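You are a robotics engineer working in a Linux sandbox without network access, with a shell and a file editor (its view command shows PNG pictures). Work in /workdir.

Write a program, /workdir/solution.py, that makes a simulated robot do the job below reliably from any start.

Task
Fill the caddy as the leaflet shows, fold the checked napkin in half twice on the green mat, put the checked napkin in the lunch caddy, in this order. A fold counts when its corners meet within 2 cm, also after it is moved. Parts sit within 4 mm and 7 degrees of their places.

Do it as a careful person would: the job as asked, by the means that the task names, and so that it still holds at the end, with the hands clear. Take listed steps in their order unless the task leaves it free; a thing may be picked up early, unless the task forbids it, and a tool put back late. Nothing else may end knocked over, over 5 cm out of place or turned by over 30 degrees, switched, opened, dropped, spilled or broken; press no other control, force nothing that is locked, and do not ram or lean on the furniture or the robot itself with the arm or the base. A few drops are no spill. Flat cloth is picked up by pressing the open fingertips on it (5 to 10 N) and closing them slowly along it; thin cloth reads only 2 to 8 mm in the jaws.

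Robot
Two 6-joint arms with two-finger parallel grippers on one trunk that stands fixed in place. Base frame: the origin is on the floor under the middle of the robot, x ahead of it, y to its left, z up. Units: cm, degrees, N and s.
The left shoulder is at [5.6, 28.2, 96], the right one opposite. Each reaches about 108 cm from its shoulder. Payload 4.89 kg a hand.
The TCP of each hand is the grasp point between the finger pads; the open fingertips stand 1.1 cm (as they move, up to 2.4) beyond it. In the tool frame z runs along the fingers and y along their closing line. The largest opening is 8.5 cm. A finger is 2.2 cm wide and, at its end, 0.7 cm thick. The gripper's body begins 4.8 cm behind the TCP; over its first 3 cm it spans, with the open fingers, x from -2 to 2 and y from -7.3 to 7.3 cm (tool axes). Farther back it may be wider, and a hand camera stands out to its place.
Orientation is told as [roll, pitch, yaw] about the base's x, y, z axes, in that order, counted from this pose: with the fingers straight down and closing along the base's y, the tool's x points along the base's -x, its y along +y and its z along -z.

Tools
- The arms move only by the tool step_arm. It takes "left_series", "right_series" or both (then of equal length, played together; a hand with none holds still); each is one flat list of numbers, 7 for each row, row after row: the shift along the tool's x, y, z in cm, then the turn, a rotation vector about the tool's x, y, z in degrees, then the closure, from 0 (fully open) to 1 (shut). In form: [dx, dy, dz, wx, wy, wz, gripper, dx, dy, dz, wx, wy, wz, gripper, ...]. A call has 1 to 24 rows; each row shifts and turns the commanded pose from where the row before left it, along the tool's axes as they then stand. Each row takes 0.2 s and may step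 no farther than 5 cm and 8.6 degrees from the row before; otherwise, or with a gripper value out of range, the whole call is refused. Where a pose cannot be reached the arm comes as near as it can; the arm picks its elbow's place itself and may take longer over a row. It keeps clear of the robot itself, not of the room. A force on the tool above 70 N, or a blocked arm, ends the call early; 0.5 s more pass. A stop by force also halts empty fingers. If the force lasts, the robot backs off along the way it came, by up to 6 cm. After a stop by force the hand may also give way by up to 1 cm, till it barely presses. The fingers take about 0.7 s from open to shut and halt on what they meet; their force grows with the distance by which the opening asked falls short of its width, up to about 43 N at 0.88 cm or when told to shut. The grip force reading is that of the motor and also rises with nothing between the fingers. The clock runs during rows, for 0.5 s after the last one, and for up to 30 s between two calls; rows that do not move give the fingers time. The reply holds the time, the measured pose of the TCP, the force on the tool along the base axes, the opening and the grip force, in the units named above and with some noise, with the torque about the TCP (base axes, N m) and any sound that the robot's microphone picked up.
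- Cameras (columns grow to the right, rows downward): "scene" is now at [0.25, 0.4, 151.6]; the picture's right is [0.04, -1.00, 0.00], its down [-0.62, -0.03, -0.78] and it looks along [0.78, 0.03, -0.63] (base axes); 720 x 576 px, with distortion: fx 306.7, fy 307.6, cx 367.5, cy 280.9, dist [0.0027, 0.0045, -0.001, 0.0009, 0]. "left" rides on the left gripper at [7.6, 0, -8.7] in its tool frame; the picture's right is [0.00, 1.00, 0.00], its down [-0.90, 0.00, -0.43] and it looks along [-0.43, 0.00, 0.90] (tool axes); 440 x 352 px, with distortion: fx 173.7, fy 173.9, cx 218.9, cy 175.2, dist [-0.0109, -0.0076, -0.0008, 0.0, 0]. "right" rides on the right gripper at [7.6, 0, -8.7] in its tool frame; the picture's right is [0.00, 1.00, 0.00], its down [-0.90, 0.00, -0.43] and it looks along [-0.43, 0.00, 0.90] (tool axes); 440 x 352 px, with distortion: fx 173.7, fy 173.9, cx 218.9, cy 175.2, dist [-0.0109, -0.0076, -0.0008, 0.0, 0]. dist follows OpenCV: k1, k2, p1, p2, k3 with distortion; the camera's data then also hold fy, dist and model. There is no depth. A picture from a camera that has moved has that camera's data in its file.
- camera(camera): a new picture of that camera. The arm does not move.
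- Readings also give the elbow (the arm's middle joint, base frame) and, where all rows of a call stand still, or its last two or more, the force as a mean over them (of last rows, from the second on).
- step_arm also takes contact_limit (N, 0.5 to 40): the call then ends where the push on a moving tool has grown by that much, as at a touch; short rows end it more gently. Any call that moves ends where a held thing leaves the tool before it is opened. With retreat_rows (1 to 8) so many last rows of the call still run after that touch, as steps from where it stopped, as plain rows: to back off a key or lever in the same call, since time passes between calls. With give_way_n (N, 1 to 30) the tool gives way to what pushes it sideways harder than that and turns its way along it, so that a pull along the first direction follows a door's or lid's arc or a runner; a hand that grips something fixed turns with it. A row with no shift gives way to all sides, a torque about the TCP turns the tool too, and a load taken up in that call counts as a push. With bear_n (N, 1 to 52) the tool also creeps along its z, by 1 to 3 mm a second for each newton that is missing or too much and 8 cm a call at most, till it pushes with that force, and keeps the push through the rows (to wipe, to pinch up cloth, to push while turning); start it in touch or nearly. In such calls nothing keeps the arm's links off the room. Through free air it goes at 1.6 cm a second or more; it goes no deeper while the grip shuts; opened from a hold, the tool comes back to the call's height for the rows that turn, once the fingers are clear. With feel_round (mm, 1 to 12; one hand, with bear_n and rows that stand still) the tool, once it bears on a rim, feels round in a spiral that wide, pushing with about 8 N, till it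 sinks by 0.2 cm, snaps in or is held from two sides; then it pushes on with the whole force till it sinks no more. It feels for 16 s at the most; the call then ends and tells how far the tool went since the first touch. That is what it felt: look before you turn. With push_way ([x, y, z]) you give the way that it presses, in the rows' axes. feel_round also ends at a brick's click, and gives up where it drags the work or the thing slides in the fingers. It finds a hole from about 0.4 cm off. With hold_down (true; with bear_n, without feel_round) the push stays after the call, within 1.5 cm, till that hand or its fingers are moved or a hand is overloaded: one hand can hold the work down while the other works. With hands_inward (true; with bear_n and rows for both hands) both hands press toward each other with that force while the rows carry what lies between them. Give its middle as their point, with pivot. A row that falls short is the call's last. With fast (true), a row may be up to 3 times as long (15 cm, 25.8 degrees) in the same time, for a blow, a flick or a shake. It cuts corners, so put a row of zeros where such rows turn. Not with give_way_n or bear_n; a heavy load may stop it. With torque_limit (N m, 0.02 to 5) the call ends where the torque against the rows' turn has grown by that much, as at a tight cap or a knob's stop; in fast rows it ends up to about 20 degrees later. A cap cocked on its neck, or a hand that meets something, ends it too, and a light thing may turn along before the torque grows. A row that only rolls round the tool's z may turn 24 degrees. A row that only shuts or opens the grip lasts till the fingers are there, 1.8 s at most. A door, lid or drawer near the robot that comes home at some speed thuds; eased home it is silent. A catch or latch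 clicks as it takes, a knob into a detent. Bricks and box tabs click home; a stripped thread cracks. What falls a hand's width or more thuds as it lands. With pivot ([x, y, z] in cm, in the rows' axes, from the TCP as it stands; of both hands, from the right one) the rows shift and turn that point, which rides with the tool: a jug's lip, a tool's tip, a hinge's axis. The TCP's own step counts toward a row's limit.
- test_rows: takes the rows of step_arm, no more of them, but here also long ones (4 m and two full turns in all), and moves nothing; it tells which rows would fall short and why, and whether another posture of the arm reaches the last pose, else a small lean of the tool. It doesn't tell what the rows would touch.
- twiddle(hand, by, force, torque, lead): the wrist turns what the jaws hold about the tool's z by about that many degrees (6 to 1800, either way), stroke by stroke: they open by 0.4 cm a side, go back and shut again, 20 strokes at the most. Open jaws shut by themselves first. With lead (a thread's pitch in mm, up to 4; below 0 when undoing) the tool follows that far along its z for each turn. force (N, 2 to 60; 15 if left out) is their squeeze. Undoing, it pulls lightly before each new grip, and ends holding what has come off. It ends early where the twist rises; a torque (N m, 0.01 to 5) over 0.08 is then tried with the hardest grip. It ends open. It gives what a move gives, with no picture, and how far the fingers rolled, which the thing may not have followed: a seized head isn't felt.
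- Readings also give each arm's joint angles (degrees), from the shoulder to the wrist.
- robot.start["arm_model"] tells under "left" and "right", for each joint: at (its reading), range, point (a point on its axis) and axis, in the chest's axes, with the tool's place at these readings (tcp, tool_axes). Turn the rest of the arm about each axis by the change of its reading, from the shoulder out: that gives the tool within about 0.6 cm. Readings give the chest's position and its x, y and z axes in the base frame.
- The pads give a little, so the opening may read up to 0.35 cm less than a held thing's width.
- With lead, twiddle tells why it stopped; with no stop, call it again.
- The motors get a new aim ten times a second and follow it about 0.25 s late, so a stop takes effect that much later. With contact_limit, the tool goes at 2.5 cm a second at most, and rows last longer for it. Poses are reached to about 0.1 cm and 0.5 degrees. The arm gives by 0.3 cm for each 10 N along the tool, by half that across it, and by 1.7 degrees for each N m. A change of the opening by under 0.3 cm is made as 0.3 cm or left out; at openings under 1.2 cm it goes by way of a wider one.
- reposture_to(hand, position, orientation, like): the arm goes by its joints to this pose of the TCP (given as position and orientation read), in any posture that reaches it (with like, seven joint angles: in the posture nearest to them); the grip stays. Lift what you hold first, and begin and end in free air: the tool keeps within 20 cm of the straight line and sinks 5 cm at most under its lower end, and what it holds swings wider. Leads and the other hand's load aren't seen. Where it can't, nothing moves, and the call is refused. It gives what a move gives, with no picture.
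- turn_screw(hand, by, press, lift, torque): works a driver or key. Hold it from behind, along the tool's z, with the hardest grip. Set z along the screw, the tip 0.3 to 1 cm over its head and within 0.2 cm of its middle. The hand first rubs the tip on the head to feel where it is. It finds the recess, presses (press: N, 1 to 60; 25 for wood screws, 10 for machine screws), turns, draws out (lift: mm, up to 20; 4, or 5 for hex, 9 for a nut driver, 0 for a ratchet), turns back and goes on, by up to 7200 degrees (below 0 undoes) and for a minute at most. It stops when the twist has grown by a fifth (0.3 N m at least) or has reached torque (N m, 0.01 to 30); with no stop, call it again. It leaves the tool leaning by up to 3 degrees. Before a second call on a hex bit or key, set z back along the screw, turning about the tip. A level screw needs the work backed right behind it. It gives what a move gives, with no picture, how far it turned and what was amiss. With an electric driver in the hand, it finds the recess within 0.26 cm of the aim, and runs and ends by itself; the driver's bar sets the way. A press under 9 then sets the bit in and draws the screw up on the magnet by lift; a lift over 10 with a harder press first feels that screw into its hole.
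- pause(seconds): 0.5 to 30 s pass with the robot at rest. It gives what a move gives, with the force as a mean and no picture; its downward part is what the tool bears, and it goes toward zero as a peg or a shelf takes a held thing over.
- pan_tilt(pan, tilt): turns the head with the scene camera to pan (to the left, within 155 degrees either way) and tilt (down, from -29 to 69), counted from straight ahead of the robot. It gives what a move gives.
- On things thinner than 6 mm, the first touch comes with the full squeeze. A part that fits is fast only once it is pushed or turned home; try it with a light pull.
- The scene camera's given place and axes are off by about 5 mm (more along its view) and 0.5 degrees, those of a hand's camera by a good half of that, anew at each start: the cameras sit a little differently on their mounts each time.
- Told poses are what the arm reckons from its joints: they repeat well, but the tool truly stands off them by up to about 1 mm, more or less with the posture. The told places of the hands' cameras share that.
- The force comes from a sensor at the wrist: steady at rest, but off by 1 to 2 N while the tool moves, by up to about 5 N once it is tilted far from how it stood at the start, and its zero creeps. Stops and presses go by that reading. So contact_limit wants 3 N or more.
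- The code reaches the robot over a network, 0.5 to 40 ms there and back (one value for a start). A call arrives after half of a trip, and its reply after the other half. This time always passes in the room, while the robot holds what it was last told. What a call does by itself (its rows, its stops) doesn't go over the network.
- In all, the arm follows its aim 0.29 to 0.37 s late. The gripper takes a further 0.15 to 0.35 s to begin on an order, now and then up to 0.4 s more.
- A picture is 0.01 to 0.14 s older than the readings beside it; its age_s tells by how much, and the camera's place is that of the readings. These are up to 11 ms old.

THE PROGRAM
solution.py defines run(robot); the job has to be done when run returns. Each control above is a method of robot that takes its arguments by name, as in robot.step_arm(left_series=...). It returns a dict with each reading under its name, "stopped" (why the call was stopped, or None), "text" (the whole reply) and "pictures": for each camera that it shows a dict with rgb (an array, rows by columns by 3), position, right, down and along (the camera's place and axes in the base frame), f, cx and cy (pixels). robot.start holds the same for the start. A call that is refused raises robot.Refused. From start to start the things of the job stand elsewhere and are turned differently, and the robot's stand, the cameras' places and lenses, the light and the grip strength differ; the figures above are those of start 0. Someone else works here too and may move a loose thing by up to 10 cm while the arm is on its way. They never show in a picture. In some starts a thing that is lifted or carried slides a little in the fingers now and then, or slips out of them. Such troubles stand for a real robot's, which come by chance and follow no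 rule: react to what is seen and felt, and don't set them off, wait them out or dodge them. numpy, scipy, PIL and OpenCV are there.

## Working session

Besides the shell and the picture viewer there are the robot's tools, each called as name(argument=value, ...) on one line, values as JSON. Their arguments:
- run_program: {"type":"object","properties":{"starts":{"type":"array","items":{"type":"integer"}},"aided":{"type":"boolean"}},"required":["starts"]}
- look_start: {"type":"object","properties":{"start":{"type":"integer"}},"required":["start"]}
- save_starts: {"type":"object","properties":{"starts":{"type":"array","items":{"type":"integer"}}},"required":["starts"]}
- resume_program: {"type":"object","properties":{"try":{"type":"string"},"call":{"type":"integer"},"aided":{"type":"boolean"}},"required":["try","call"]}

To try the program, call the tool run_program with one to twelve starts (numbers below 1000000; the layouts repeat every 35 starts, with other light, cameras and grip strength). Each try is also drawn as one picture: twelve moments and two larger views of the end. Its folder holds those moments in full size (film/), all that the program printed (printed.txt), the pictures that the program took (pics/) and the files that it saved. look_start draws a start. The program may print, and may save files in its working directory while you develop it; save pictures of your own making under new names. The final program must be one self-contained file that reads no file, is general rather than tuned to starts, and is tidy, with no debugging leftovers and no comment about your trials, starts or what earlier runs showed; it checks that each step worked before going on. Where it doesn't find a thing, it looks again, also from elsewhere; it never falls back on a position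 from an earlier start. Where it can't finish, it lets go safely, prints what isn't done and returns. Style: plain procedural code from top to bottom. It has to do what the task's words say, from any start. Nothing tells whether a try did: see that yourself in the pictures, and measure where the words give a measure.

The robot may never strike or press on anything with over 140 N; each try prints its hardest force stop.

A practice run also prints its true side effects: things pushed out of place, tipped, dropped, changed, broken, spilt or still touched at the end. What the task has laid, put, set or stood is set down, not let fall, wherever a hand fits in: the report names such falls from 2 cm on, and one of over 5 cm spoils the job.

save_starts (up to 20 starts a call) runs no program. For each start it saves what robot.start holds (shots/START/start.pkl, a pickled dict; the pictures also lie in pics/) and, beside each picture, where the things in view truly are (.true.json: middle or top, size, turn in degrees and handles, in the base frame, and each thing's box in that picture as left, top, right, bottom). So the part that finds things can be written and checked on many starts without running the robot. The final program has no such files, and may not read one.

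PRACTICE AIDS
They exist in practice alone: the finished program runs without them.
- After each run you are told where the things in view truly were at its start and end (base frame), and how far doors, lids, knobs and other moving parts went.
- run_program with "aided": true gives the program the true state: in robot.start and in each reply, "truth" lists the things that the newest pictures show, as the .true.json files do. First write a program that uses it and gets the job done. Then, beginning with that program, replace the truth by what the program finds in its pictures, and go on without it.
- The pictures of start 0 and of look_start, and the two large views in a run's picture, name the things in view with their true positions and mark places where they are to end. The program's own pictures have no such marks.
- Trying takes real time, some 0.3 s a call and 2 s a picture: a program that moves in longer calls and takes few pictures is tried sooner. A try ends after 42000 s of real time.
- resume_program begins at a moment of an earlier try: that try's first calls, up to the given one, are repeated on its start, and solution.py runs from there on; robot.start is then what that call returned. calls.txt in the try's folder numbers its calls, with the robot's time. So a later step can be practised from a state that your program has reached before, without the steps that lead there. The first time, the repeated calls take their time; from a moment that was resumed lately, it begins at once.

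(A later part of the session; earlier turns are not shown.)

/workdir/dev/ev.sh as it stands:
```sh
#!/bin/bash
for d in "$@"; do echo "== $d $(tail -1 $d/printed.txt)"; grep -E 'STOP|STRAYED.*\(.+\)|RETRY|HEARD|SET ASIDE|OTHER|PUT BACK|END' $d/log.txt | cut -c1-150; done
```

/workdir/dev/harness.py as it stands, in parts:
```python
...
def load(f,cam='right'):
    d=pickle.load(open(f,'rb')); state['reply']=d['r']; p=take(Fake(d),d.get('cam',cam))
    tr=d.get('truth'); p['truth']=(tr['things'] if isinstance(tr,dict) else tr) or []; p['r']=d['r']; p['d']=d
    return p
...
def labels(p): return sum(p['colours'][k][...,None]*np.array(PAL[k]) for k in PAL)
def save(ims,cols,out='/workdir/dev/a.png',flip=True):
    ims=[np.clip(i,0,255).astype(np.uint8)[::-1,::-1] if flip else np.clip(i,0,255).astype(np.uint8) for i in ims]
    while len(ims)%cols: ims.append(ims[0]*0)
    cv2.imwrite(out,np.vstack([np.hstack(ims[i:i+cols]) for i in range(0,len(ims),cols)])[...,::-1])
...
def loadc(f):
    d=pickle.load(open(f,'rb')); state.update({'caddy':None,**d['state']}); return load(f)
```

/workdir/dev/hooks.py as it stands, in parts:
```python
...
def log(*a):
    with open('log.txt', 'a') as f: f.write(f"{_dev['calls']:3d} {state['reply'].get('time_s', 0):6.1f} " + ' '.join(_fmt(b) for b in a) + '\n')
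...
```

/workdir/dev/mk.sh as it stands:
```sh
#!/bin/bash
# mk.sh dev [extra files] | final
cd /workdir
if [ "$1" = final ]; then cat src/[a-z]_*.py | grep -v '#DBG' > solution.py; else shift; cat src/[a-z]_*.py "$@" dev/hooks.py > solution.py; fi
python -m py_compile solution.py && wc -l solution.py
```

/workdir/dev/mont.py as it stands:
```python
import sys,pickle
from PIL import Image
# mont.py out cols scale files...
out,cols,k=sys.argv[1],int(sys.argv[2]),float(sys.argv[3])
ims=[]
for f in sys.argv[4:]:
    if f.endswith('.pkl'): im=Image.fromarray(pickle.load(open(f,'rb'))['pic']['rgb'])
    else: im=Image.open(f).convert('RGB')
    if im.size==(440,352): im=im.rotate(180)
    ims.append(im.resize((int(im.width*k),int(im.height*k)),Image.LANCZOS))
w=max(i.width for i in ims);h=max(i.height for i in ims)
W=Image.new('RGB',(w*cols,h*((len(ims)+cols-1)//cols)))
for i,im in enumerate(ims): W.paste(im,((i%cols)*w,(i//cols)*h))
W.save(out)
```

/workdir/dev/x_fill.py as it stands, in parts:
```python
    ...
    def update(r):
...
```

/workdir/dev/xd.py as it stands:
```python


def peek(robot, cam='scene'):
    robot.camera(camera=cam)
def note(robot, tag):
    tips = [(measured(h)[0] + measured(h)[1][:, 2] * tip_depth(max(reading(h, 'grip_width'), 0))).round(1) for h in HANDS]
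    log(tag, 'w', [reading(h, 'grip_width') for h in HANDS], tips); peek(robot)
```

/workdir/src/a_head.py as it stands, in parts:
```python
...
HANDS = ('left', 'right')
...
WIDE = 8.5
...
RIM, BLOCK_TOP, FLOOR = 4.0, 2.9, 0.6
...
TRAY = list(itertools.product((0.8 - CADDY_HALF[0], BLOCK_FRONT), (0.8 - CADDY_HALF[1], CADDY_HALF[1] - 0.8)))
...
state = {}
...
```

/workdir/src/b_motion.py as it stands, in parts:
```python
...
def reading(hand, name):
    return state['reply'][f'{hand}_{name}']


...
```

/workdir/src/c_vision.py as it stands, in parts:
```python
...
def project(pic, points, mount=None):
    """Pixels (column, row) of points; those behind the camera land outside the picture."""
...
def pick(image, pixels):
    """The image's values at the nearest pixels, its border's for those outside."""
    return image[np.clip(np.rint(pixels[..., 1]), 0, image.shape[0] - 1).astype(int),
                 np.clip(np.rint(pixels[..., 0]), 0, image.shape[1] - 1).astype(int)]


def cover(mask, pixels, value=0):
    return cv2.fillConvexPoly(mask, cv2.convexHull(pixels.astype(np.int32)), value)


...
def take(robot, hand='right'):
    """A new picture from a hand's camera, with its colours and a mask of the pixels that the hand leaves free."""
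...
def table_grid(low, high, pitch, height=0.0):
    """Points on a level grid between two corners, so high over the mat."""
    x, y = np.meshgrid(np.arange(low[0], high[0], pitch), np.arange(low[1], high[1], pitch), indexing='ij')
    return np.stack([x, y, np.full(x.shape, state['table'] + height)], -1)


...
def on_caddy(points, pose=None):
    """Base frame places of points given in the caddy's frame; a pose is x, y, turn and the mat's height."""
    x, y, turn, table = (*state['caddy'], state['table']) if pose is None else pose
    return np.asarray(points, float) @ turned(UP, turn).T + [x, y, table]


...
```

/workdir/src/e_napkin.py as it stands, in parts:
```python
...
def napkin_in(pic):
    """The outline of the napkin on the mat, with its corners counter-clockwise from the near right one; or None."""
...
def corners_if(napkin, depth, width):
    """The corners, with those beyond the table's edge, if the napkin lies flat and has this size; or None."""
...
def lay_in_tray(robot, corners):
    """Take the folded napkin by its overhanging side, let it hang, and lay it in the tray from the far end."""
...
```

```bash
cd /workdir; dev/ev.sh runs/037_*; sed -n 1,60p runs/037_start1039/log.txt | cut -c1-200
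```

```text
== runs/037_start1024 Done.
286  528.9 END real 1500.28
== runs/037_start1039 Not done: filling the caddy, folding the napkin, putting the napkin in the caddy.
 35   61.0 RETRY cup
 48   84.9 RETRY cup
 62  110.2 RETRY cup
 79  139.6 STOP stopped in row 2 (right hand): the held thing left the tool; the commanded pose is now the measured one
 80  139.6 RETRY cup
100  183.6 RETRY cup
112  209.8 RETRY cup
124  235.9 RETRY cup
136  262.5 RETRY cup
148  288.4 RETRY cup
160  315.0 RETRY cup
172  340.8 RETRY cup
184  366.3 RETRY cup
196  392.4 RETRY cup
203  405.0 END real 578.56
== runs/037_start1054 Done.
284  510.5 END real 1497.50
  3    5.2 spot_caddy (1.70 [ 86.  -17.5   0. ])
  3    5.2 track [ 85.27 -17.51   0.04] 0.96
 13   18.2 calibrate [ 85.45 -17.91   0.04  73.98  -0.12  -0.05  -0.1   -0.2   -0.3   -0.01] 1.00
 13   18.2 track [ 85.44 -17.92   0.06] 0.99
 13   18.2 track [ 85.45 -17.91   0.03] 1.00
 13   18.2 track [ 85.44 -17.92   0.06] 0.99
 17   25.0   cand cup [74.18 10.51 73.98] 0.88 TAKEN
 17   25.0   cand matches [ 75.99 -44.87  73.98] 0.78 TAKEN
 17   25.0   cand oil [ 88.95 -36.4   73.98] 0.74 TAKEN
 17   25.0   cand cup [83.07 -0.58 73.98] 0.74 TAKEN
 17   25.0   cand cup [ 74.62 -37.88  73.98] 0.73 TAKEN
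 17   25.0   cand cup [ 82.68 -43.4   73.98] 0.63 TAKEN
 17   25.0   cand dill [81.89  5.91 73.98] 0.57 TAKEN
 17   25.0   cand pepper [93.48 -1.07 73.98] 0.57 TAKEN
 17   25.0   cand salt [74.67  0.34 73.98] 0.52 TAKEN
 17   25.0   cand matches [111.01 -33.02  73.98] 0.23 
 17   25.0 LOOSE ((cup [74.18 10.51] 1.00) (matches [ 75.99 -44.87] 1.00) (oil [ 88.95 -36.4 ] 1.00) (cup [83.07 -0.58] 1.00) (cup [ 74.62 -37.88] 1.00) (cup [ 82.68 -43.4 ] 1.00) (dill [81.89  5.91] 
 17   25.0 PLAN cup ([74.18 10.51 73.98] (26 10 10))
 19   32.4 there cup [ 0.03 -0.    0.  ] 0.73 1.00
 21   37.8    true cup (74.30 10.40 76.50) rel [ 0.16 -0.09 -2.3 ] tilt 0 yaw -73.00
 21   37.8 there cup [-0.03  0.03  0.  ] 0.73 0.99
 22   40.0 grip 5.36 17.80
 22   40.0 carry cup height 9.30 bend [86.81 -0.01  9.92]
 25   46.0    true cup (99.50 -10.50 85.50) rel [ 0.06 -0.03 -2.65] tilt 3 yaw -69.00
 25   46.0 held cup 0.17 [-0.42 -2.35] 0.49
 25   46.0 track [ 85.44 -17.89   0.06] 1.00
 27   51.9 lowered cup short 1.23 (-0.60 0.70 -0.90) 5.28
 29   53.3    true cup (99.20 -10.60 80.00) rel [-0.2  -0.11 -2.6 ] tilt 8 yaw -69.00
 29   53.3 held cup 0.38 [0.17 7.18] 0.40
 29   53.3 track [ 85.42 -17.86   0.05] 0.94
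 31   57.6 lowered cup short 0.96 (0.80 0.40 -1.00) 5.28
 34   61.0    true cup (99.50 -10.60 77.70) rel [  0.19  -0.14 -13.26] tilt 19 yaw -70.00
 34   61.0 sits cup [0.46 0.06 0.  ] 0.36 0.09
 35   61.0 RETRY cup
 37   66.0    true cup (99.50 -10.60 77.70) rel [ 20.17   7.28 -24.19] tilt 19 yaw -70.00
 37   66.0 track [ 85.32 -17.95   0.21] 0.94
 39   68.4    true cup (99.50 -10.60 77.70) rel [ 22.07  27.43 -18.32] tilt 19 yaw -70.00
 41   71.6    true cup (99.50 -10.60 77.70) rel [ 22.21 -10.66 -18.17] tilt 19 yaw -70.00
 41   71.6   cand oil [ 88.95 -36.38  73.98] 0.75 TAKEN
 41   71.6   cand cup [83.07 -0.6  73.98] 0.73 TAKEN
 41   71.6   cand matches [ 75.99 -44.87  73.98] 0.73 TAKEN
 41   71.6   cand cup [ 74.62 -37.89  73.98] 0.71 TAKEN
 41   71.6   cand cup [ 82.68 -43.42  73.98] 0.68 TAKEN
 41   71.6   cand salt [74.68  0.32 73.98] 0.59 TAKEN
 41   71.6   cand pepper [93.46 -1.1  73.98] 0.56 TAKEN
 41   71.6   cand dill [81.89  5.89 73.98] 0.54 TAKEN
 41   71.6   cand cup [ 98.72 -10.37  76.88] 0.43 TAKEN
 41   71.6   cand matches [109.65 -33.04  73.98] 0.28 
 41   71.6   cand cup [102.53  -9.99  73.98] 0.20 
 41   71.6 LOOSE ((oil [ 88.95 -36.38] 1.00) (cup [83.07 -0.6 ] 1.00) (matches [ 75.99 -44.87] 1.00) (cup [ 74.62 -37.89] 1.00) (cup [ 82.68 -43.42] 1.00) (salt [74.68  0.32] 1.00) (pepper [93.46 -1.1
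 43   78.6    true cup (99.50 -10.60 77.70) rel [  0.21  -0.09 -14.26] tilt 19 yaw -70.00
 43   78.6 sits cup [0.52 0.11 0.  ] 0.34 0.19
 43   78.6 PLAN cup ([ 98.72 -10.37  76.88] (26 10 10))
 45   80.8    true cup (99.50 -10.60 77.70) rel [  0.76  -0.28 -11.69] tilt 19 yaw -70.00
 45   80.8 there cup [ 0.76 -0.23  0.  ] 0.49 0.95
 47   84.9    true cup (99.50 -10.60 77.70) rel [ 0.04  0.02 -4.06] tilt 19 yaw -70.00
 47   84.9 there cup [-0.46 -0.4   0.  ] 0.29 0.58
 48   84.9 RETRY cup
 51   91.4    true cup (99.50 -10.60 77.70) rel [ 20.16   7.18 -24.27] tilt 19 yaw -70.00
 51   91.4 track [ 85.34 -17.95   0.23] 0.94
```

```bash
cd /workdir; grep -n -A14 "PLAN matches" runs/037_start1024/log.txt | cut -c1-200; echo; sed -n '60,175p' runs/037_start1039/log.txt | grep -v "cand" | cut -c1-170 | awk 'NR<75'
```

```text
116:133  256.5 PLAN matches ([ 69.19 -39.23  73.96] (20 55 55))
117-135  259.7 there matches [-0.05 -0.11  0.  ] 0.90 1.00
118-137  265.1    true matches (69.30 -39.30 77.80) rel [ 0.1   0.12 -2.82] tilt 0 yaw -79.00
119-137  265.1 there matches [-0.05  0.01  0.  ] 0.92 1.00
120-138  267.3 grip 3.20 18.80
121-138  267.3 carry matches height 6.60 bend [ 78.74 -30.27  54.92]
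122-141  272.5    true matches (88.30 -20.90 84.40) rel [ 0.07  0.18 -2.79] tilt 1 yaw -79.00
123-141  272.5 held matches 0.26 [-1.89 -9.73] 0.51
124-141  272.5 track [ 80.35 -13.07   0.02] 0.98
125-143  277.6 lowered matches short 0.46 (0.60 0.40 0.90) 3.20
126-146  280.6    true matches (90.90 -18.80 78.60) rel [  2.71   2.34 -12.33] tilt 88 yaw -44.00
127-146  280.6 sits matches [0.35 0.02 0.  ] 0.50 1.00
128-148  284.1    true matches (90.90 -18.80 78.60) rel [ 27.31 -29.06 -22.17] tilt 88 yaw -44.00
129-148  284.1    true napkin ((77.00 43.80 74.20) (77.00 14.00 74.00) (107.00 13.90 74.00) (107.00 44.00 74.00)) top 74.40 open 1.00 pairs 30.00 30.00 all 42.43
130-151  297.9 mat edge 59.95 table edge 58.39 58.05

 51   91.4 track [ 85.34 -17.95   0.23] 0.94
 53   93.9    true cup (99.50 -10.60 77.70) rel [ 22.08  27.44 -18.36] tilt 19 yaw -70.00
 55   97.1    true cup (99.50 -10.60 77.70) rel [ 22.34 -10.66 -18.39] tilt 19 yaw -70.00
 55   97.1 LOOSE ((matches [ 76.01 -44.87] 1.00) (cup [83.08 -0.59] 1.00) (oil [ 88.97 -36.38] 1.00) (cup [ 74.64 -37.89] 1.00) (cup [ 82.71 -43.41] 1.00) (salt [74.7   0
 57  103.7    true cup (99.50 -10.60 77.70) rel [  0.22  -0.08 -14.32] tilt 19 yaw -70.00
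 57  103.7 sits cup [0.44 0.11 0.  ] 0.41 0.18
 57  103.7 PLAN cup ([ 98.71 -10.36  76.88] (26 10 10))
 59  106.0    true cup (99.50 -10.60 77.70) rel [  0.82  -0.22 -11.74] tilt 19 yaw -70.00
 59  106.0 there cup [ 0.8  -0.06  0.  ] 0.43 0.95
 61  110.2    true cup (99.50 -10.60 77.70) rel [-0.05 -0.17 -4.12] tilt 19 yaw -70.00
 61  110.2 there cup [-0.53 -0.47  0.  ] 0.33 0.66
 62  110.2 RETRY cup
 65  116.7    true cup (99.50 -10.60 77.70) rel [ 20.23   7.44 -24.26] tilt 19 yaw -70.00
 65  116.7 track [ 85.34 -17.96   0.27] 0.95
 67  119.2    true cup (99.50 -10.60 77.70) rel [ 22.07  27.4  -18.35] tilt 19 yaw -70.00
 69  122.5    true cup (99.50 -10.60 77.70) rel [ 22.14 -10.59 -18.12] tilt 19 yaw -70.00
 69  122.5 LOOSE ((matches [ 76.01 -44.9 ] 1.00) (oil [ 88.97 -36.38] 1.00) (cup [83.08 -0.59] 1.00) (cup [ 74.64 -37.89] 1.00) (cup [ 82.71 -43.42] 1.00) (dill [81.91  5
 71  129.1    true cup (99.50 -10.60 77.70) rel [  0.24  -0.11 -14.23] tilt 19 yaw -70.00
 71  129.1 sits cup [0.3  0.08 0.  ] 0.23 0.52
 71  129.1 PLAN cup ([ 98.76 -10.43  76.88] (26 10 10))
 73  131.2    true cup (99.50 -10.60 77.70) rel [  0.7   -0.12 -11.72] tilt 19 yaw -70.00
 73  131.2 there cup [ 0.72 -0.18  0.  ] 0.42 0.99
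 75  135.4    true cup (99.50 -10.60 77.70) rel [ 0.08 -0.01 -4.08] tilt 19 yaw -70.00
 75  135.4 there cup [-0.46 -0.29  0.  ] 0.41 0.66
 77  136.8    true cup (99.50 -10.60 77.70) rel [ 0.48  0.29 -4.1 ] tilt 19 yaw -70.00
 77  136.8 there cup [-0.42  0.48  0.  ] 0.43 0.67
 78  138.7 grip 5.04 17.40
 78  138.7 carry cup height 5.50 bend [ 99.01 -10.76   9.94]
 79  139.6 STOP stopped in row 2 (right hand): the held thing left the tool; the commanded pose is now the measured one
 80  139.6 RETRY cup
 83  145.7 track [ 85.34 -17.91   0.16] 0.92
 87  151.5   suspect cup [ 99.14 -10.31  79.56] 0.90
 87  151.5   suspect cup [103.94 -10.31  76.66] 0.55
 87  151.5   suspect cup [ 95.14 -12.71  79.56] 0.42
 93  162.7     both (([ 98.52 -10.43  79.28] [-0.23  0.29  0.93] 0.38 0.75 0.00) ([ 98.76 -10.09  79.24] [ 0.29 -0.32 -0.9 ] 0.34 0.68 0.00))
 93  162.7     both (([ 99.27 -10.39  78.83] [ 0.16 -0.06 -0.99] 0.43 0.63 0.00) ([ 99.2  -10.56  78.56] [-0.1  -0.13  0.99] 0.36 0.81 0.00))
 93  162.7     both (([ 98.45 -10.32  79.32] [-0.23  0.28  0.93] 0.39 0.75 0.00) ([ 98.71 -10.05  79.29] [ 0.27 -0.25 -0.93] 0.33 0.75 0.00))
 93  162.7     both (([ 98.69 -10.9   79.29] [-0.04 -0.29  0.96] 0.35 0.72 0.00) ([ 98.67 -10.91  79.31] [ 0.32  0.25 -0.91] 0.37 0.68 0.00))
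 93  162.7     both (([98.42 -9.93 78.48] [ 0.45 -0.89  0.03] 0.29 0.70 0.00) ([ 98.61 -10.38  78.46] [-0.34  0.93 -0.16] 0.32 0.48 0.00))
 93  162.7     both (([ 98.28 -11.43  79.55] [-0.78  0.19  0.6 ] 0.27 0.53 0.00) ([ 97.41 -11.12  79.73] [ 0.6  -0.24 -0.76] 0.24 0.43 0.00))
 93  162.7 CLOSE cup [ 99.14 -10.31  79.56] -> [ 98.73 -10.5   79.38] [0. 0. 1.] 0.36
 93  162.7 LOOSE ((matches [ 75.97 -44.87] 1.00) (cup [83.07 -0.58] 1.00) (oil [ 88.93 -36.4 ] 1.00) (cup [ 74.6  -37.88] 1.00) (cup [ 82.68 -43.41] 1.00) (salt [74.67  0
 95  174.3 sits cup [-0.11  0.13  0.  ] 0.86 0.98
 95  174.3 PLAN cup ([ 82.68 -43.41  73.98] (20 10 10))
 97  178.2 there cup [-0.   -0.02  0.  ] 0.78 1.00
 99  183.6    true cup (82.70 -43.50 76.50) rel [-0.07 -0.1  -2.3 ] tilt 0 yaw -90.00
 99  183.6 there cup [-0.02  0.06  0.  ] 0.76 0.00
100  183.6 RETRY cup
103  190.5 track [ 85.32 -17.99   0.27] 0.98
107  196.2 LOOSE ((matches [ 75.97 -44.88] 1.00) (oil [ 88.94 -36.43] 1.00) (cup [83.07 -0.6 ] 1.00) (cup [ 74.61 -37.92] 1.00) (cup [ 82.68 -43.44] 1.00) (dill [81.89  5
107  196.2 PLAN cup ([ 82.68 -43.44  73.98] (20 10 10))
109  204.5 there cup [0.02 0.02 0.  ] 0.77 1.00
111  209.8    true cup (82.70 -43.50 76.50) rel [ 0.03 -0.16 -2.39] tilt 0 yaw -90.00
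111  209.8 there cup [-0.03  0.05  0.  ] 0.76 0.00
112  209.8 RETRY cup
115  216.7 track [ 85.34 -17.94   0.22] 0.98
119  222.4 LOOSE ((matches [ 75.98 -44.89] 1.00) (oil [ 88.95 -36.39] 1.00) (cup [83.08 -0.58] 1.00) (cup [ 74.6  -37.89] 1.00) (cup [ 82.69 -43.42] 1.00) (pepper [93.48 
119  222.4 PLAN cup ([ 82.69 -43.42  73.98] (20 10 10))
121  230.6 there cup [-0.01 -0.    0.  ] 0.74 1.00
```

```bash
cd /workdir; cat > dev/t36.py <<'E'
exec(open('/workdir/dev/harness.py').read())
ims=[]
p=loadc('runs/037_start1039/c099.pkl'); print(state['mat colour'],p['d']['state']['mat colour'])
tray=cover(0*p['free'],project(p,on_caddy([(x,y,RIM) for x,y in TRAY])),1)
print(project(p,on_caddy([(x,y,RIM) for x,y in TRAY])))
ims+=[p['rgb'],labels(p),p['rgb']*(0.4+0.6*tray[...,None])]
for f in ('runs/037_start1024/c137.pkl','runs/037_start1024/c141.pkl','runs/037_start1024/c146.pkl'):
    p=loadc(f); ims.append(p['rgb'])
save(ims,3)
E
python dev/t36.py
```

```text
[112.55 131.21  98.02] [125.48 145.63 107.89]
[[500.7  -59.51]
 [500.19 100.29]
 [348.35 260.79]
 [480.13 262.43]]
```

View /workdir/dev/a.png

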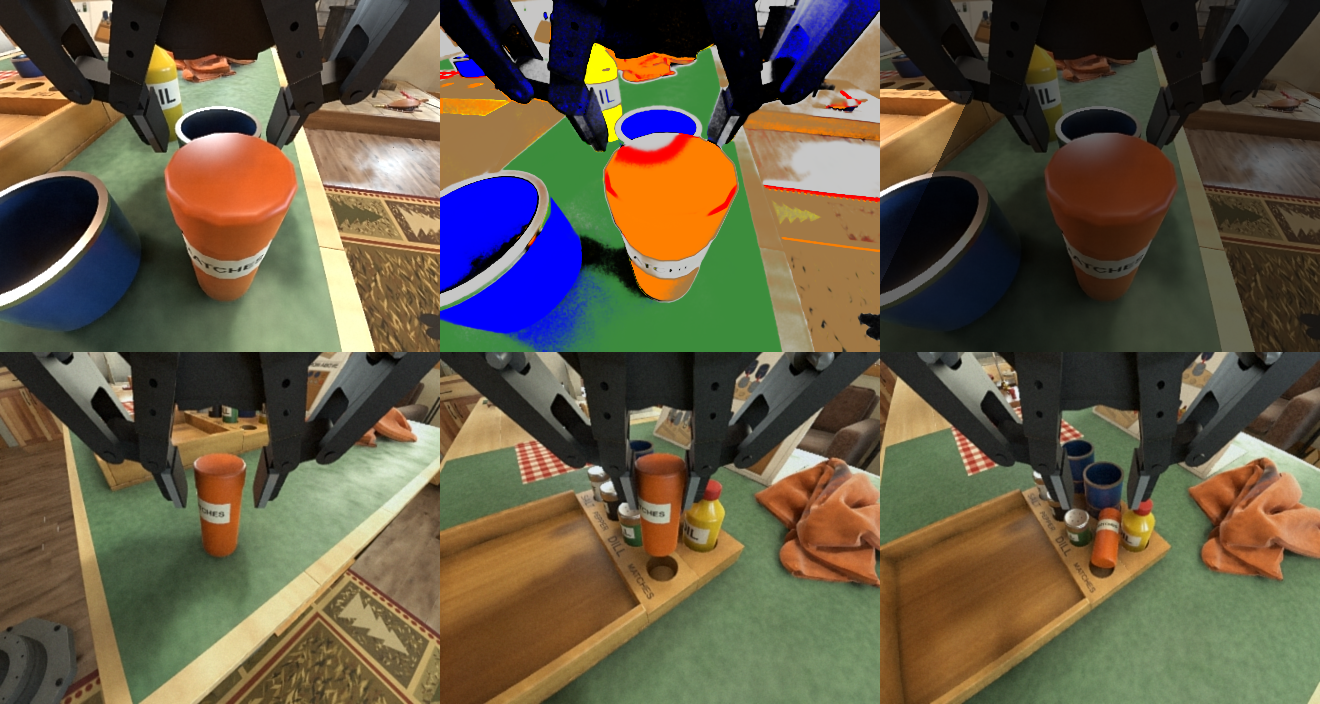

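```bash
cd /workdir; python dev/mont.py dev/a.png 3 1 runs/036_start1054/pics/{227,231,236}_right.png runs/036_start1024/pics/{282,285,302}_right.png; cat dev/stage2.py | head -40; grep -E "taken|lies there|napkin \(\[" runs/037_start1024/log.txt runs/037_start1054/log.txt | cut -c1-220; sed -n '195,231p' runs/036_start1054/calls.txt | awk '{printf "%s:%s:%s ", $1,$2,substr($4,1,3)}'
```

```text
import sys,re,numpy as np
for d in sys.argv[1:]:
    tag=None; k=0; out={1:[],2:[]}
    for l in open(d+'/log.txt'):
        w=l.split()
        if len(w)>3 and w[3]=='w': tag=w[2]; k+=tag=='taken'; tips=[float(x) for x in re.findall(r'-?\d+\.\d*',l)][3:]
        if k in(1,2) and 'far corner' in l: out[k].append('see '+w[4])
        if k in(1,2) and 'lean ' in l: out[k].append('bite '+w[5])
        if 'true napkin' in l and tag and k in (1,2):
            n=[float(x) for x in re.findall(r'-?\d+\.\d+',l.split('true napkin')[1])]
            c=np.array(n[:12]).reshape(4,3); b,t=(2,1) if k==1 else (3,2)
            if tag=='lifted': out[k].append(f'truebite {np.hypot(c[t,0]-tips[3],c[t,2]-tips[5]):.1f}')
            if tag in('lifted','over','down'): out[k].append(f'{tag} {c[b,0]:.1f}')
            if tag=='FOLDED': out[k].append(f'END {c[b,0]:.1f} top {c[t,0]:.1f} z {c[t,2]-74:.1f} tip {last:.1f}')
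            if tag=='down': last=tips[3]
            tag=None
    for k in (1,2): print(d[-8:],k,' | '.join(out[k]))
runs/037_start1024/log.txt:156  307.7 napkin ([30.15 29.97] 1.00 0.19 False) ((77.30 13.90) (107.40 13.50) (107.40 43.60) (77.30 43.60))
runs/037_start1024/log.txt:159  311.4 lies there [0.88 0.84 0.7  0.73] [36 59 33 60]
runs/037_start1024/log.txt:168  329.4 napkin ([26.7  30.06] 1.00 0.19 True) ((59.00 3.60) (85.70 3.60) (85.70 33.50) (59.00 33.80))
runs/037_start1024/log.txt:171  335.7 lies there [0.73 0.92 0.93 0.7 ] [60  9  4 41]
runs/037_start1024/log.txt:175  343.4 taken w (0.16 0.16) ([57.9 32.2 73.9] [57.9  5.3 73.9])
runs/037_start1024/log.txt:194  366.1 napkin ([15.11 30.13] 1.00 0.19 False) ((63.00 2.80) (78.10 3.20) (77.70 33.10) (62.60 33.10))
runs/037_start1024/log.txt:197  372.3 lies there [0.74 0.95 0.73 0.76] [60 50 60 60]
runs/037_start1024/log.txt:209  394.3 napkin ([27.3  15.38] 1.00 0.30 True) ((59.00 5.50) (86.30 5.50) (86.30 20.80) (59.00 21.00))
runs/037_start1024/log.txt:212  400.6 lies there [0.76 0.66 0.43 0.69] [60 23 50 44]
runs/037_start1024/log.txt:216  408.4 taken w (0.20 0.20) ([58.  19.5 74.4] [58.   7.2 74.4])
runs/037_start1024/log.txt:235  431.9 napkin ([15.25 15.83] 1.00 0.30 False) ((63.00 4.70) (78.20 5.00) (78.40 20.70) (63.00 20.70))
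runs/037_start1024/log.txt:238  440.6 lies there [0.81 0.74 0.61 0.54] [60 60 60 60]
runs/037_start1024/log.txt:250  464.5 napkin ([12.81 15.82] 1.00 0.24 True) ((59.00 5.50) (71.50 5.50) (72.10 21.50) (59.00 21.20))
runs/037_start1024/log.txt:253  470.7 lies there [0.53 0.74 0.89 0.74] [60 60 60 60]
runs/037_start1024/log.txt:262  485.9 napkin ([12.23 15.75] 1.00 0.27 True) ((59.00 5.40) (70.90 5.40) (71.60 21.30) (59.00 20.90))
runs/037_start1024/log.txt:265  492.1 lies there [0.53 0.67 0.87 0.6 ] [60 60 60 46]
runs/037_start1024/log.txt:269  499.9 taken w (0.32 0.20) ([58.  19.5 74.3] [57.3  6.7 74. ])
runs/037_start1054/log.txt:146  280.2 napkin ([30.3  30.33] 1.00 1.00 False) ((81.80 13.90) (112.10 13.90) (112.10 44.00) (81.80 44.50))
runs/037_start1054/log.txt:149  283.8 lies there [0.26 0.28 0.6  0.4 ] [35 59 35 60]
runs/037_start1054/log.txt:158  301.5 napkin ([27.39 30.09] 0.98 0.16 True) ((64.00 3.10) (91.50 3.10) (91.30 33.30) (64.00 33.10))
runs/037_start1054/log.txt:161  307.6 lies there [0.38 0.33 0.7  0.48] [60  6  3 43]
runs/037_start1054/log.txt:165  315.2 taken w (0.17 0.17) ([62.9 31.8 74.5] [63.   4.6 74.4])
runs/037_start1054/log.txt:184  337.6 napkin ([15.15 30.12] 1.00 0.16 False) ((68.80 2.40) (84.00 2.70) (83.50 32.70) (68.40 32.70))
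runs/037_start1054/log.txt:187  343.6 lies there [0.27 0.31 0.67 0.17] [60 51 60 60]
runs/037_start1054/log.txt:199  365.1 napkin ([27.45 15.3 ] 1.00 0.45 True) ((64.00 5.70) (91.40 5.70) (91.40 21.00) (64.00 21.00))
runs/037_start1054/log.txt:202  371.2 lies there [0.5  0.25 0.09 0.42] [60 20 48 43]
runs/037_start1054/log.txt:207  379.3 napkin ([27.3  15.15] 1.00 0.53 True) ((64.00 5.70) (91.30 5.70) (91.30 20.80) (64.00 20.80))
runs/037_start1054/log.txt:210  385.4 lies there [0.5  0.29 0.17 0.39] [60 26 50 43]
runs/037_start1054/log.txt:214  393.0 taken w (0.17 0.17) ([63.  19.3 74.5] [63.   7.3 74.4])
runs/037_start1054/log.txt:233  416.2 napkin ([14.96 15.58] 1.00 0.25 False) ((67.90 4.70) (83.20 4.40) (83.90 19.60) (69.30 20.60))
runs/037_start1054/log.txt:236  424.3 lies there [0.44 0.33 0.72 0.43] [60 60 60 60]
runs/037_start1054/log.txt:248  447.8 napkin ([12.91 15.5 ] 1.00 0.93 True) ((64.00 5.60) (76.90 5.30) (76.90 21.20) (64.00 20.70))
runs/037_start1054/log.txt:251  453.9 lies there [0.27 0.48 0.51 0.6 ] [60 60 60 60]
runs/037_start1054/log.txt:260  468.6 napkin ([12.4  15.59] 1.00 0.94 True) ((64.00 5.60) (76.20 5.30) (76.50 21.20) (64.00 20.90))
runs/037_start1054/log.txt:263  474.8 lies there [0.4  0.69 0.62 0.61] [60 60 60 34]
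runs/037_start1054/log.txt:267  482.3 taken w (0.20 0.20) ([63.  19.7 74.5] [62.6  6.8 74.1])
195:369.1:ste 196:371.9:ste 197:372.9:ste 198:376.0:ste 199:376.0:cam 200:379.3:ste 201:382.1:ste 202:382.1:cam 203:383.3:ste 204:386.2:ste 205:387.2:ste 206:390.2:ste 207:390.3:cam 208:393.6:ste 209:396.4:ste 210:396.4:cam 211:397.6:ste 212:400.5:ste 213:401.5:ste 214:404.5:ste 215:404.6:cam 216:407.9:ste 217:410.7:ste 218:410.7:cam 219:411.9:ste 220:414.8:ste 221:415.8:ste 222:418.8:ste 223:418.9:cam 224:422.1:ste 225:425.0:ste 226:425.0:cam 227:426.2:ste 228:429.0:ste 229:430.1:ste 230:433.1:ste 231:433.1:cam 
```

View /workdir/dev/a.png

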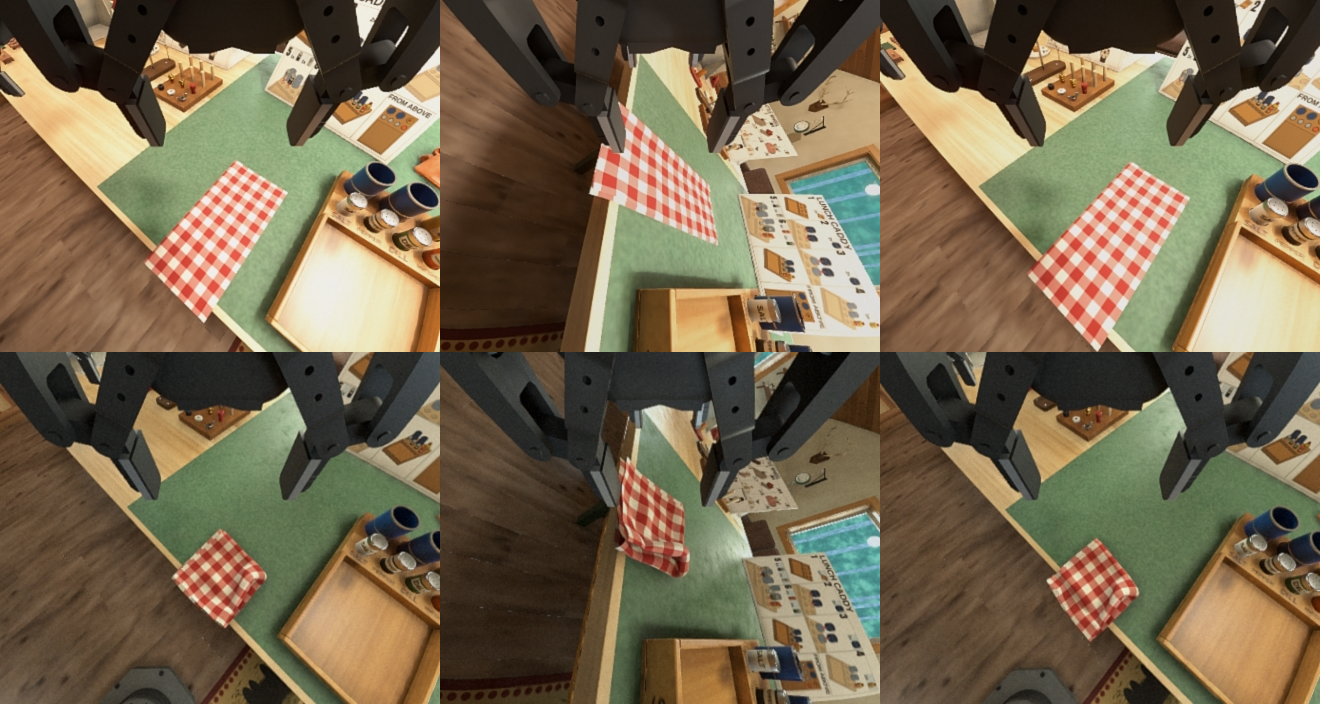

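```bash
cd /workdir; cat > dev/xr.py <<'E'


def resume_state(robot, f):
    import pickle
    d = pickle.load(open(f, 'rb'))['state']
    state.update(d); state['reply'] = robot.start; state['first views'] = []
    state['width'] = {h: WIDE if reading(h, 'grip_width') > 8 else max(reading(h, 'grip_width'), 0) for h in HANDS}
E
cat > dev/xr1.py <<'E'


_play = play
def play(robot, ways, **o):
    r = _play(robot, ways, **o)
    log('   play', r, [reading(h, 'grip_width') for h in HANDS], [reading(h, 'force') for h in HANDS])
    return r
def run(robot):
    resume_state(robot, '/workdir/runs/037_start1024/c250.pkl')
    napkin = napkin_in(take(robot))
    corners = corners_if(napkin, 15, 15)
    log('napkin', napkin, corners)
    lay_in_tray(robot, corners)
E
dev/mk.sh dev dev/xd.py dev/xr.py dev/xr1.py
```

```text
1665 solution.py
```

resume_program(try="036_start1024", call=241, aided=true)

```text
start 1024: the program ran to its end; ended at 492 s after 15 calls; force stops 0; side effects: none; picture: runs/038_start1024/film.png
truly, at the start (base frame, cm): salt shaker middle [68.5, 3.4, 77.3], turned -109.0 degrees; pepper shaker middle [89.0, 2.4, 77.3], turned -67.0 degrees; dill shaker middle [80.1, 9.2, 77.3], turned -99.0 degrees; match safe middle [69.3, -39.3, 77.8], turned -79.0 degrees; oil bottle middle [82.4, -29.5, 78.8], turned -81.0 degrees; enamel cup middle [71.6, 15.1, 76.5], turned -111.0 degrees; enamel cup middle [78.4, 3.0, 76.5], turned -92.0 degrees; enamel cup middle [71.9, -31.4, 76.5], turned -55.0 degrees; enamel cup middle [84.5, -37.5, 76.5], turned -88.0 degrees; checked napkin middle [92.0, 28.9, 74.0], its own corners [[77.0, 43.8, 74.2], [77.0, 14.0, 74.0], [107.0, 13.9, 74.0], [107.0, 44.0, 74.0]], 100% lying open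; green mat top [102.5, -1.5, 74.0], turned -90.0 degrees; lunch caddy top [74.2, -13.0, 74.6], turned -90.0 degrees; lunch caddy middle [80.5, -13.0, 76.0], turned -90.0 degrees
truly, at the end (base frame, cm): salt shaker middle [88.4, -4.9, 77.9], turned -109.0 degrees; pepper shaker middle [88.4, -10.4, 77.9], turned -127.0 degrees; dill shaker middle [88.4, -15.7, 77.9], turned -98.0 degrees; match safe middle [88.5, -21.1, 78.4], turned -81.0 degrees; oil bottle middle [94.5, -20.3, 79.4], turned -96.0 degrees; enamel cup middle [94.5, -5.6, 77.1], turned -112.0 degrees; enamel cup middle [94.4, -13.1, 81.2], turned -127.0 degrees; enamel cup middle [94.4, -13.2, 77.1], turned -79.0 degrees; enamel cup middle [94.4, -5.6, 81.2], turned -123.0 degrees; checked napkin middle [61.6, 13.3, 74.3], its own corners [[56.9, 21.0, 73.9], [55.6, 21.0, 74.3], [55.7, 20.5, 74.4], [57.0, 19.8, 73.8]], 24% lying open; green mat top [102.5, -1.5, 74.0], turned -90.0 degrees; lunch caddy top [74.2, -13.0, 74.6], turned -90.0 degrees; lunch caddy middle [80.5, -13.0, 76.0], turned -90.0 degrees
```

```bash
cd /workdir; cut -c1-250 runs/038_start1024/log.txt; ls runs/038_start1024/*.pkl; python dev/mont.py dev/a.png 3 1 runs/036_start1024/pics/{255,257,265,269}_*.png runs/038_start1024/c00[5-9].pkl
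```

```text
  1  469.1    true napkin ((57.80 20.80 74.00) (56.50 20.60 74.10) (57.00 20.30 75.20) (57.80 19.70 74.00)) top 77.90 open 0.25 pairs 1.10 1.24 all 1.58
  1  469.1 napkin {'corners': array([[58.99,  5.69],
       [71.1 ,  5.69],
       [72.36, 21.28],
       [58.99, 20.93]], dtype=float32), 'seen': np.float64(1.0), 'stray': np.float64(0.3297187147705784), 'overhangs': np.True_} [[56.1   5.48]
 [71.1   5.69]
 [72.36 21.28]
 [57.37 21.07]]
  2  472.6    play None (8.52 6.04) ((0.10 -1.10 0.70) (2.30 0.50 -1.40))
  3  475.5    play None (6.04 6.04) ((-0.90 0.40 -0.50) (2.30 0.50 -1.20))
  4  475.5    true napkin ((57.80 20.80 74.00) (56.50 20.60 74.10) (57.00 20.30 75.20) (57.80 19.70 74.00)) top 77.90 open 0.25 pairs 1.10 1.24 all 1.58
  4  475.5 lies there [0.91 0.7  0.81 0.67] [60 60 60 59]
  5  478.0    play None (6.04 6.04) ((-0.30 0.20 -0.60) (2.30 0.40 -1.50))
  6  479.7    play None (6.04 6.04) ((-0.50 0.30 -0.80) (1.50 0.50 -1.50))
  7  479.7    true napkin ((57.80 20.80 74.00) (56.50 20.60 74.10) (57.00 20.30 75.20) (57.80 19.70 74.00)) top 77.90 open 0.25 pairs 1.10 1.24 all 1.58
  8  483.2    play None (0.28 0.04) ((1.80 0.30 7.60) (2.30 0.50 -1.30))
  8  483.2 taken w (0.28 0.04) ([57.9 19.5 74.3] [56.7  7.  73.9])
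  9  483.2    true napkin ((57.50 20.90 74.40) (56.40 20.70 75.30) (56.60 20.40 75.20) (57.50 19.60 74.50)) top 77.90 open 0.25 pairs 1.30 0.37 all 1.75
 10  484.6    play None (0.20 0.04) ((-0.50 0.40 -1.20) (1.80 0.40 -1.40))
 10  484.6 PUT BACK (0.20 0.04)
 11  484.6    true napkin ((57.60 21.00 76.90) (56.50 20.80 77.80) (56.70 20.50 77.70) (57.50 19.70 76.90)) top 77.90 open 0.24 pairs 1.30 0.37 all 1.74
 12  485.9    play None (0.20 0.04) ((-0.10 0.60 -1.00) (1.90 0.80 -1.60))
 13  487.6    play None (0.20 0.04) ((-1.10 0.40 -0.10) (2.20 0.60 -1.40))
 14  490.1    play None (5.04 5.08) ((-0.40 0.30 -0.70) (2.40 0.70 -1.80))
 15  491.8    play None (5.04 5.04) ((0.10 0.30 -1.00) (2.30 0.40 -1.80))
 15  491.8 END real 148.25
runs/038_start1024/c001.pkl
runs/038_start1024/c004.pkl
runs/038_start1024/c007.pkl
runs/038_start1024/c009.pkl
runs/038_start1024/c011.pkl
```

View /workdir/dev/a.png

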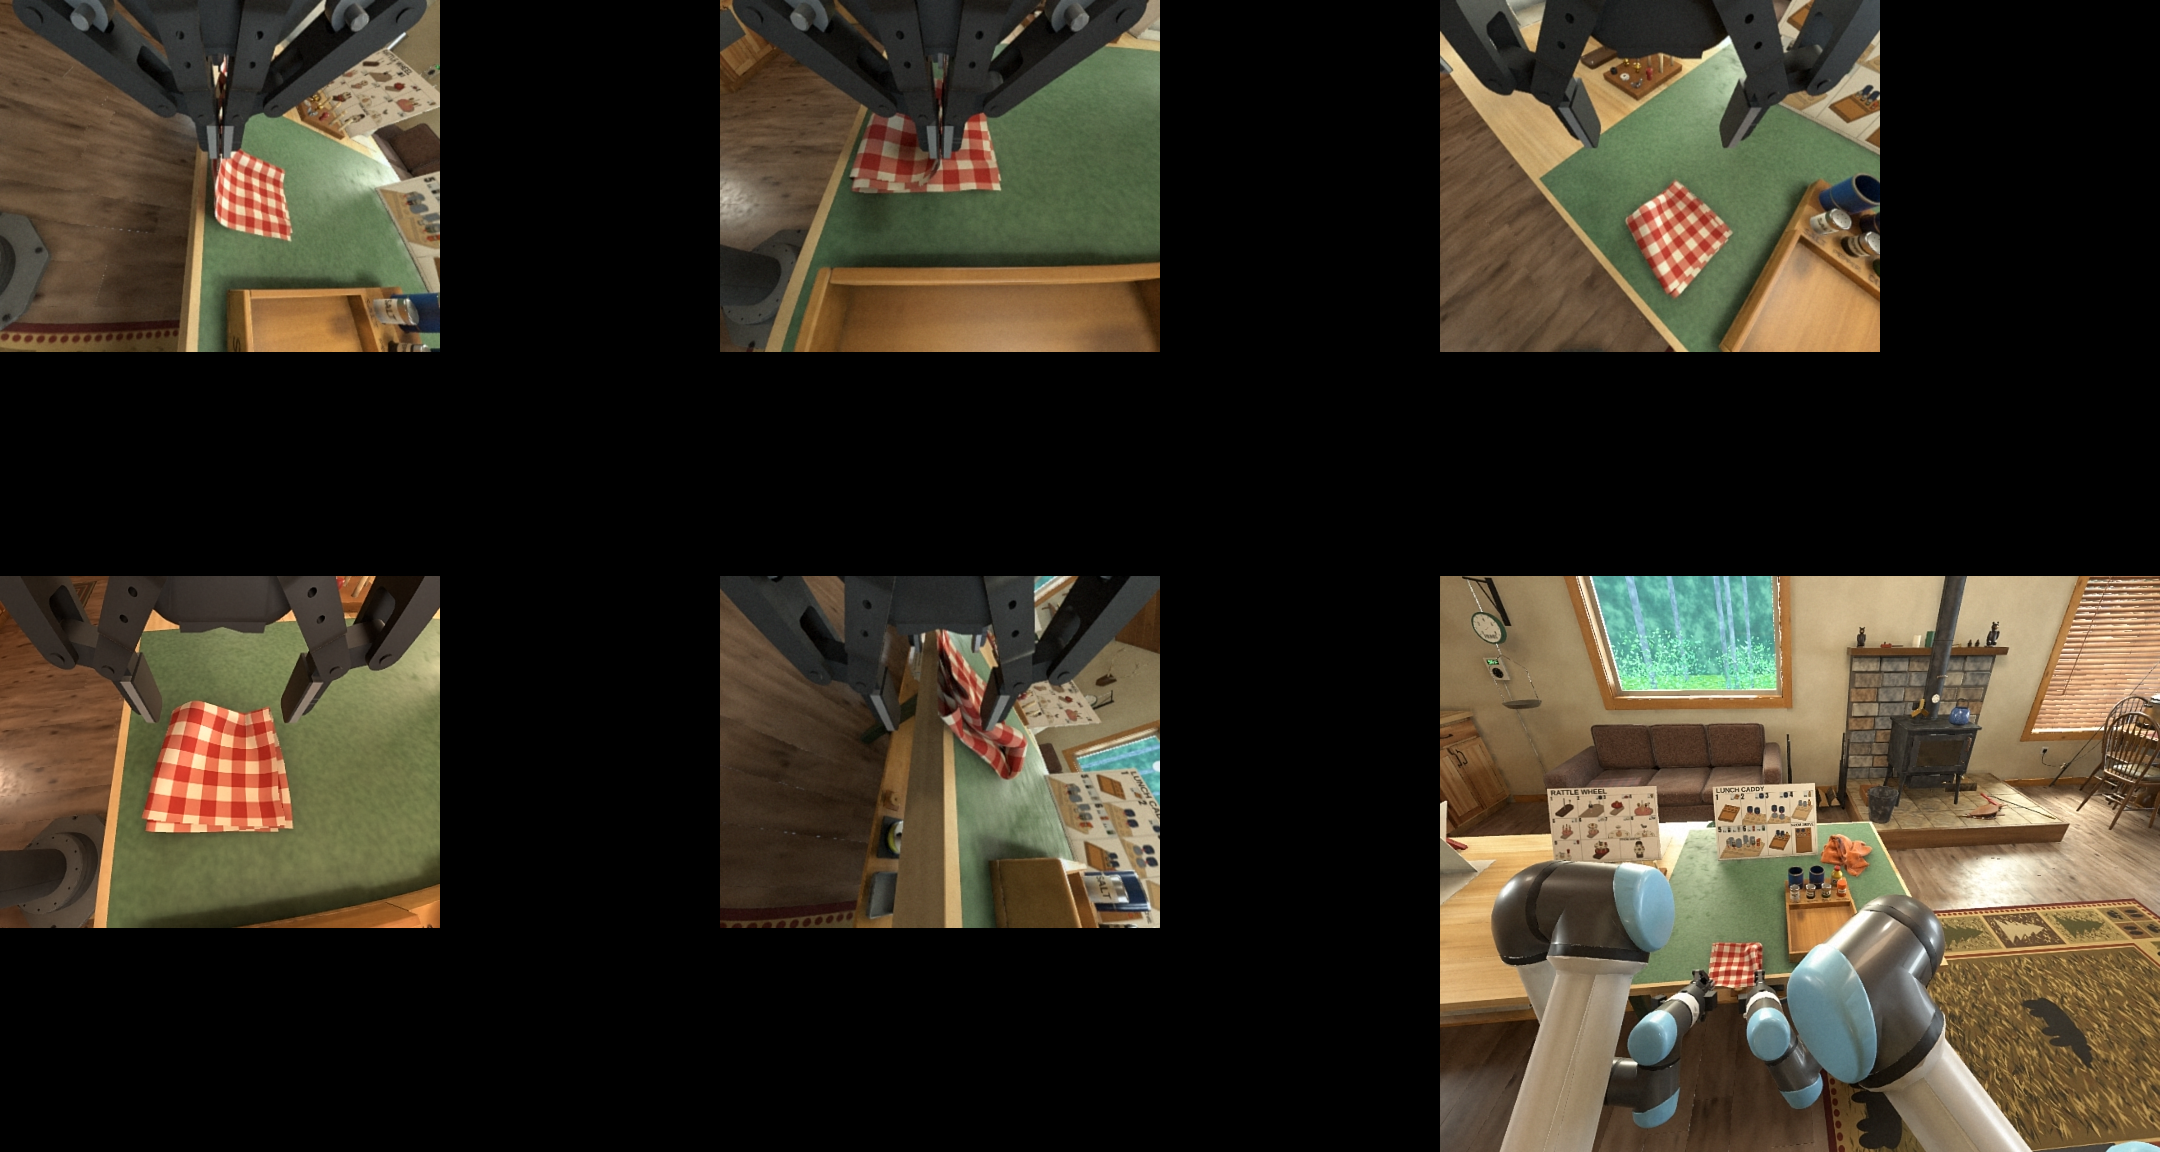

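```bash
cd /workdir; cat > dev/t37.py <<'E'
exec(open('/workdir/dev/harness.py').read())
ims=[]
for f in ('037_start1054/c146','037_start1054/c187','037_start1054/c202','037_start1054/c248','037_start1024/c250','035_start541/c%03d'%int([l for l in open('runs/035_start541/log.txt') if ' napkin ([' in l][-1].split()[0])):
    p=loadc('runs/'+f+'.pkl'); ims+=[p['rgb'],labels(p)]
save(ims,4)
p=loadc('runs/037_start1054/c202.pkl')
g=table_grid((66,7),(90,19),0.3,0.2); px=pick(p['rgb'],project(p,g)).reshape(-1,3)
l=np.log((px+6)/(state['mat colour']+6)); s=np.stack([l[:,0]-l[:,1],l[:,2]-l[:,1],l.mean(1)],1)
o=np.argsort(s[:,0]); print(state['mat colour']); print(np.c_[s,px][o[np.linspace(20,len(o)-20,14).astype(int)]])
E
python dev/t37.py
```

```text
[143.  163.3 122.4]
[[  0.14   0.27   0.44 225.   222.   221.  ]
 [  0.2    0.24   0.42 233.   217.   209.  ]
 [  0.24   0.23   0.37 230.   204.   194.  ]
 [  0.29   0.18   0.26 215.   181.   163.  ]
 [  0.34   0.16   0.22 215.   173.   153.  ]
 [  0.37   0.15   0.23 222.   173.   151.  ]
 [  0.4    0.13   0.21 224.   170.   146.  ]
 [  0.43   0.13   0.21 227.   167.   143.  ]
 [  0.47   0.12   0.13 216.   152.   129.  ]
 [  0.55   0.16   0.11 221.   143.   127.  ]
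 [  0.67   0.11  -0.02 215.   122.   102.  ]
 [  0.81   0.12  -0.18 200.    98.    83.  ]
 [  0.95   0.08  -0.25 208.    88.    71.  ]
 [  1.08   0.07  -0.28 219.    81.    65.  ]]
```

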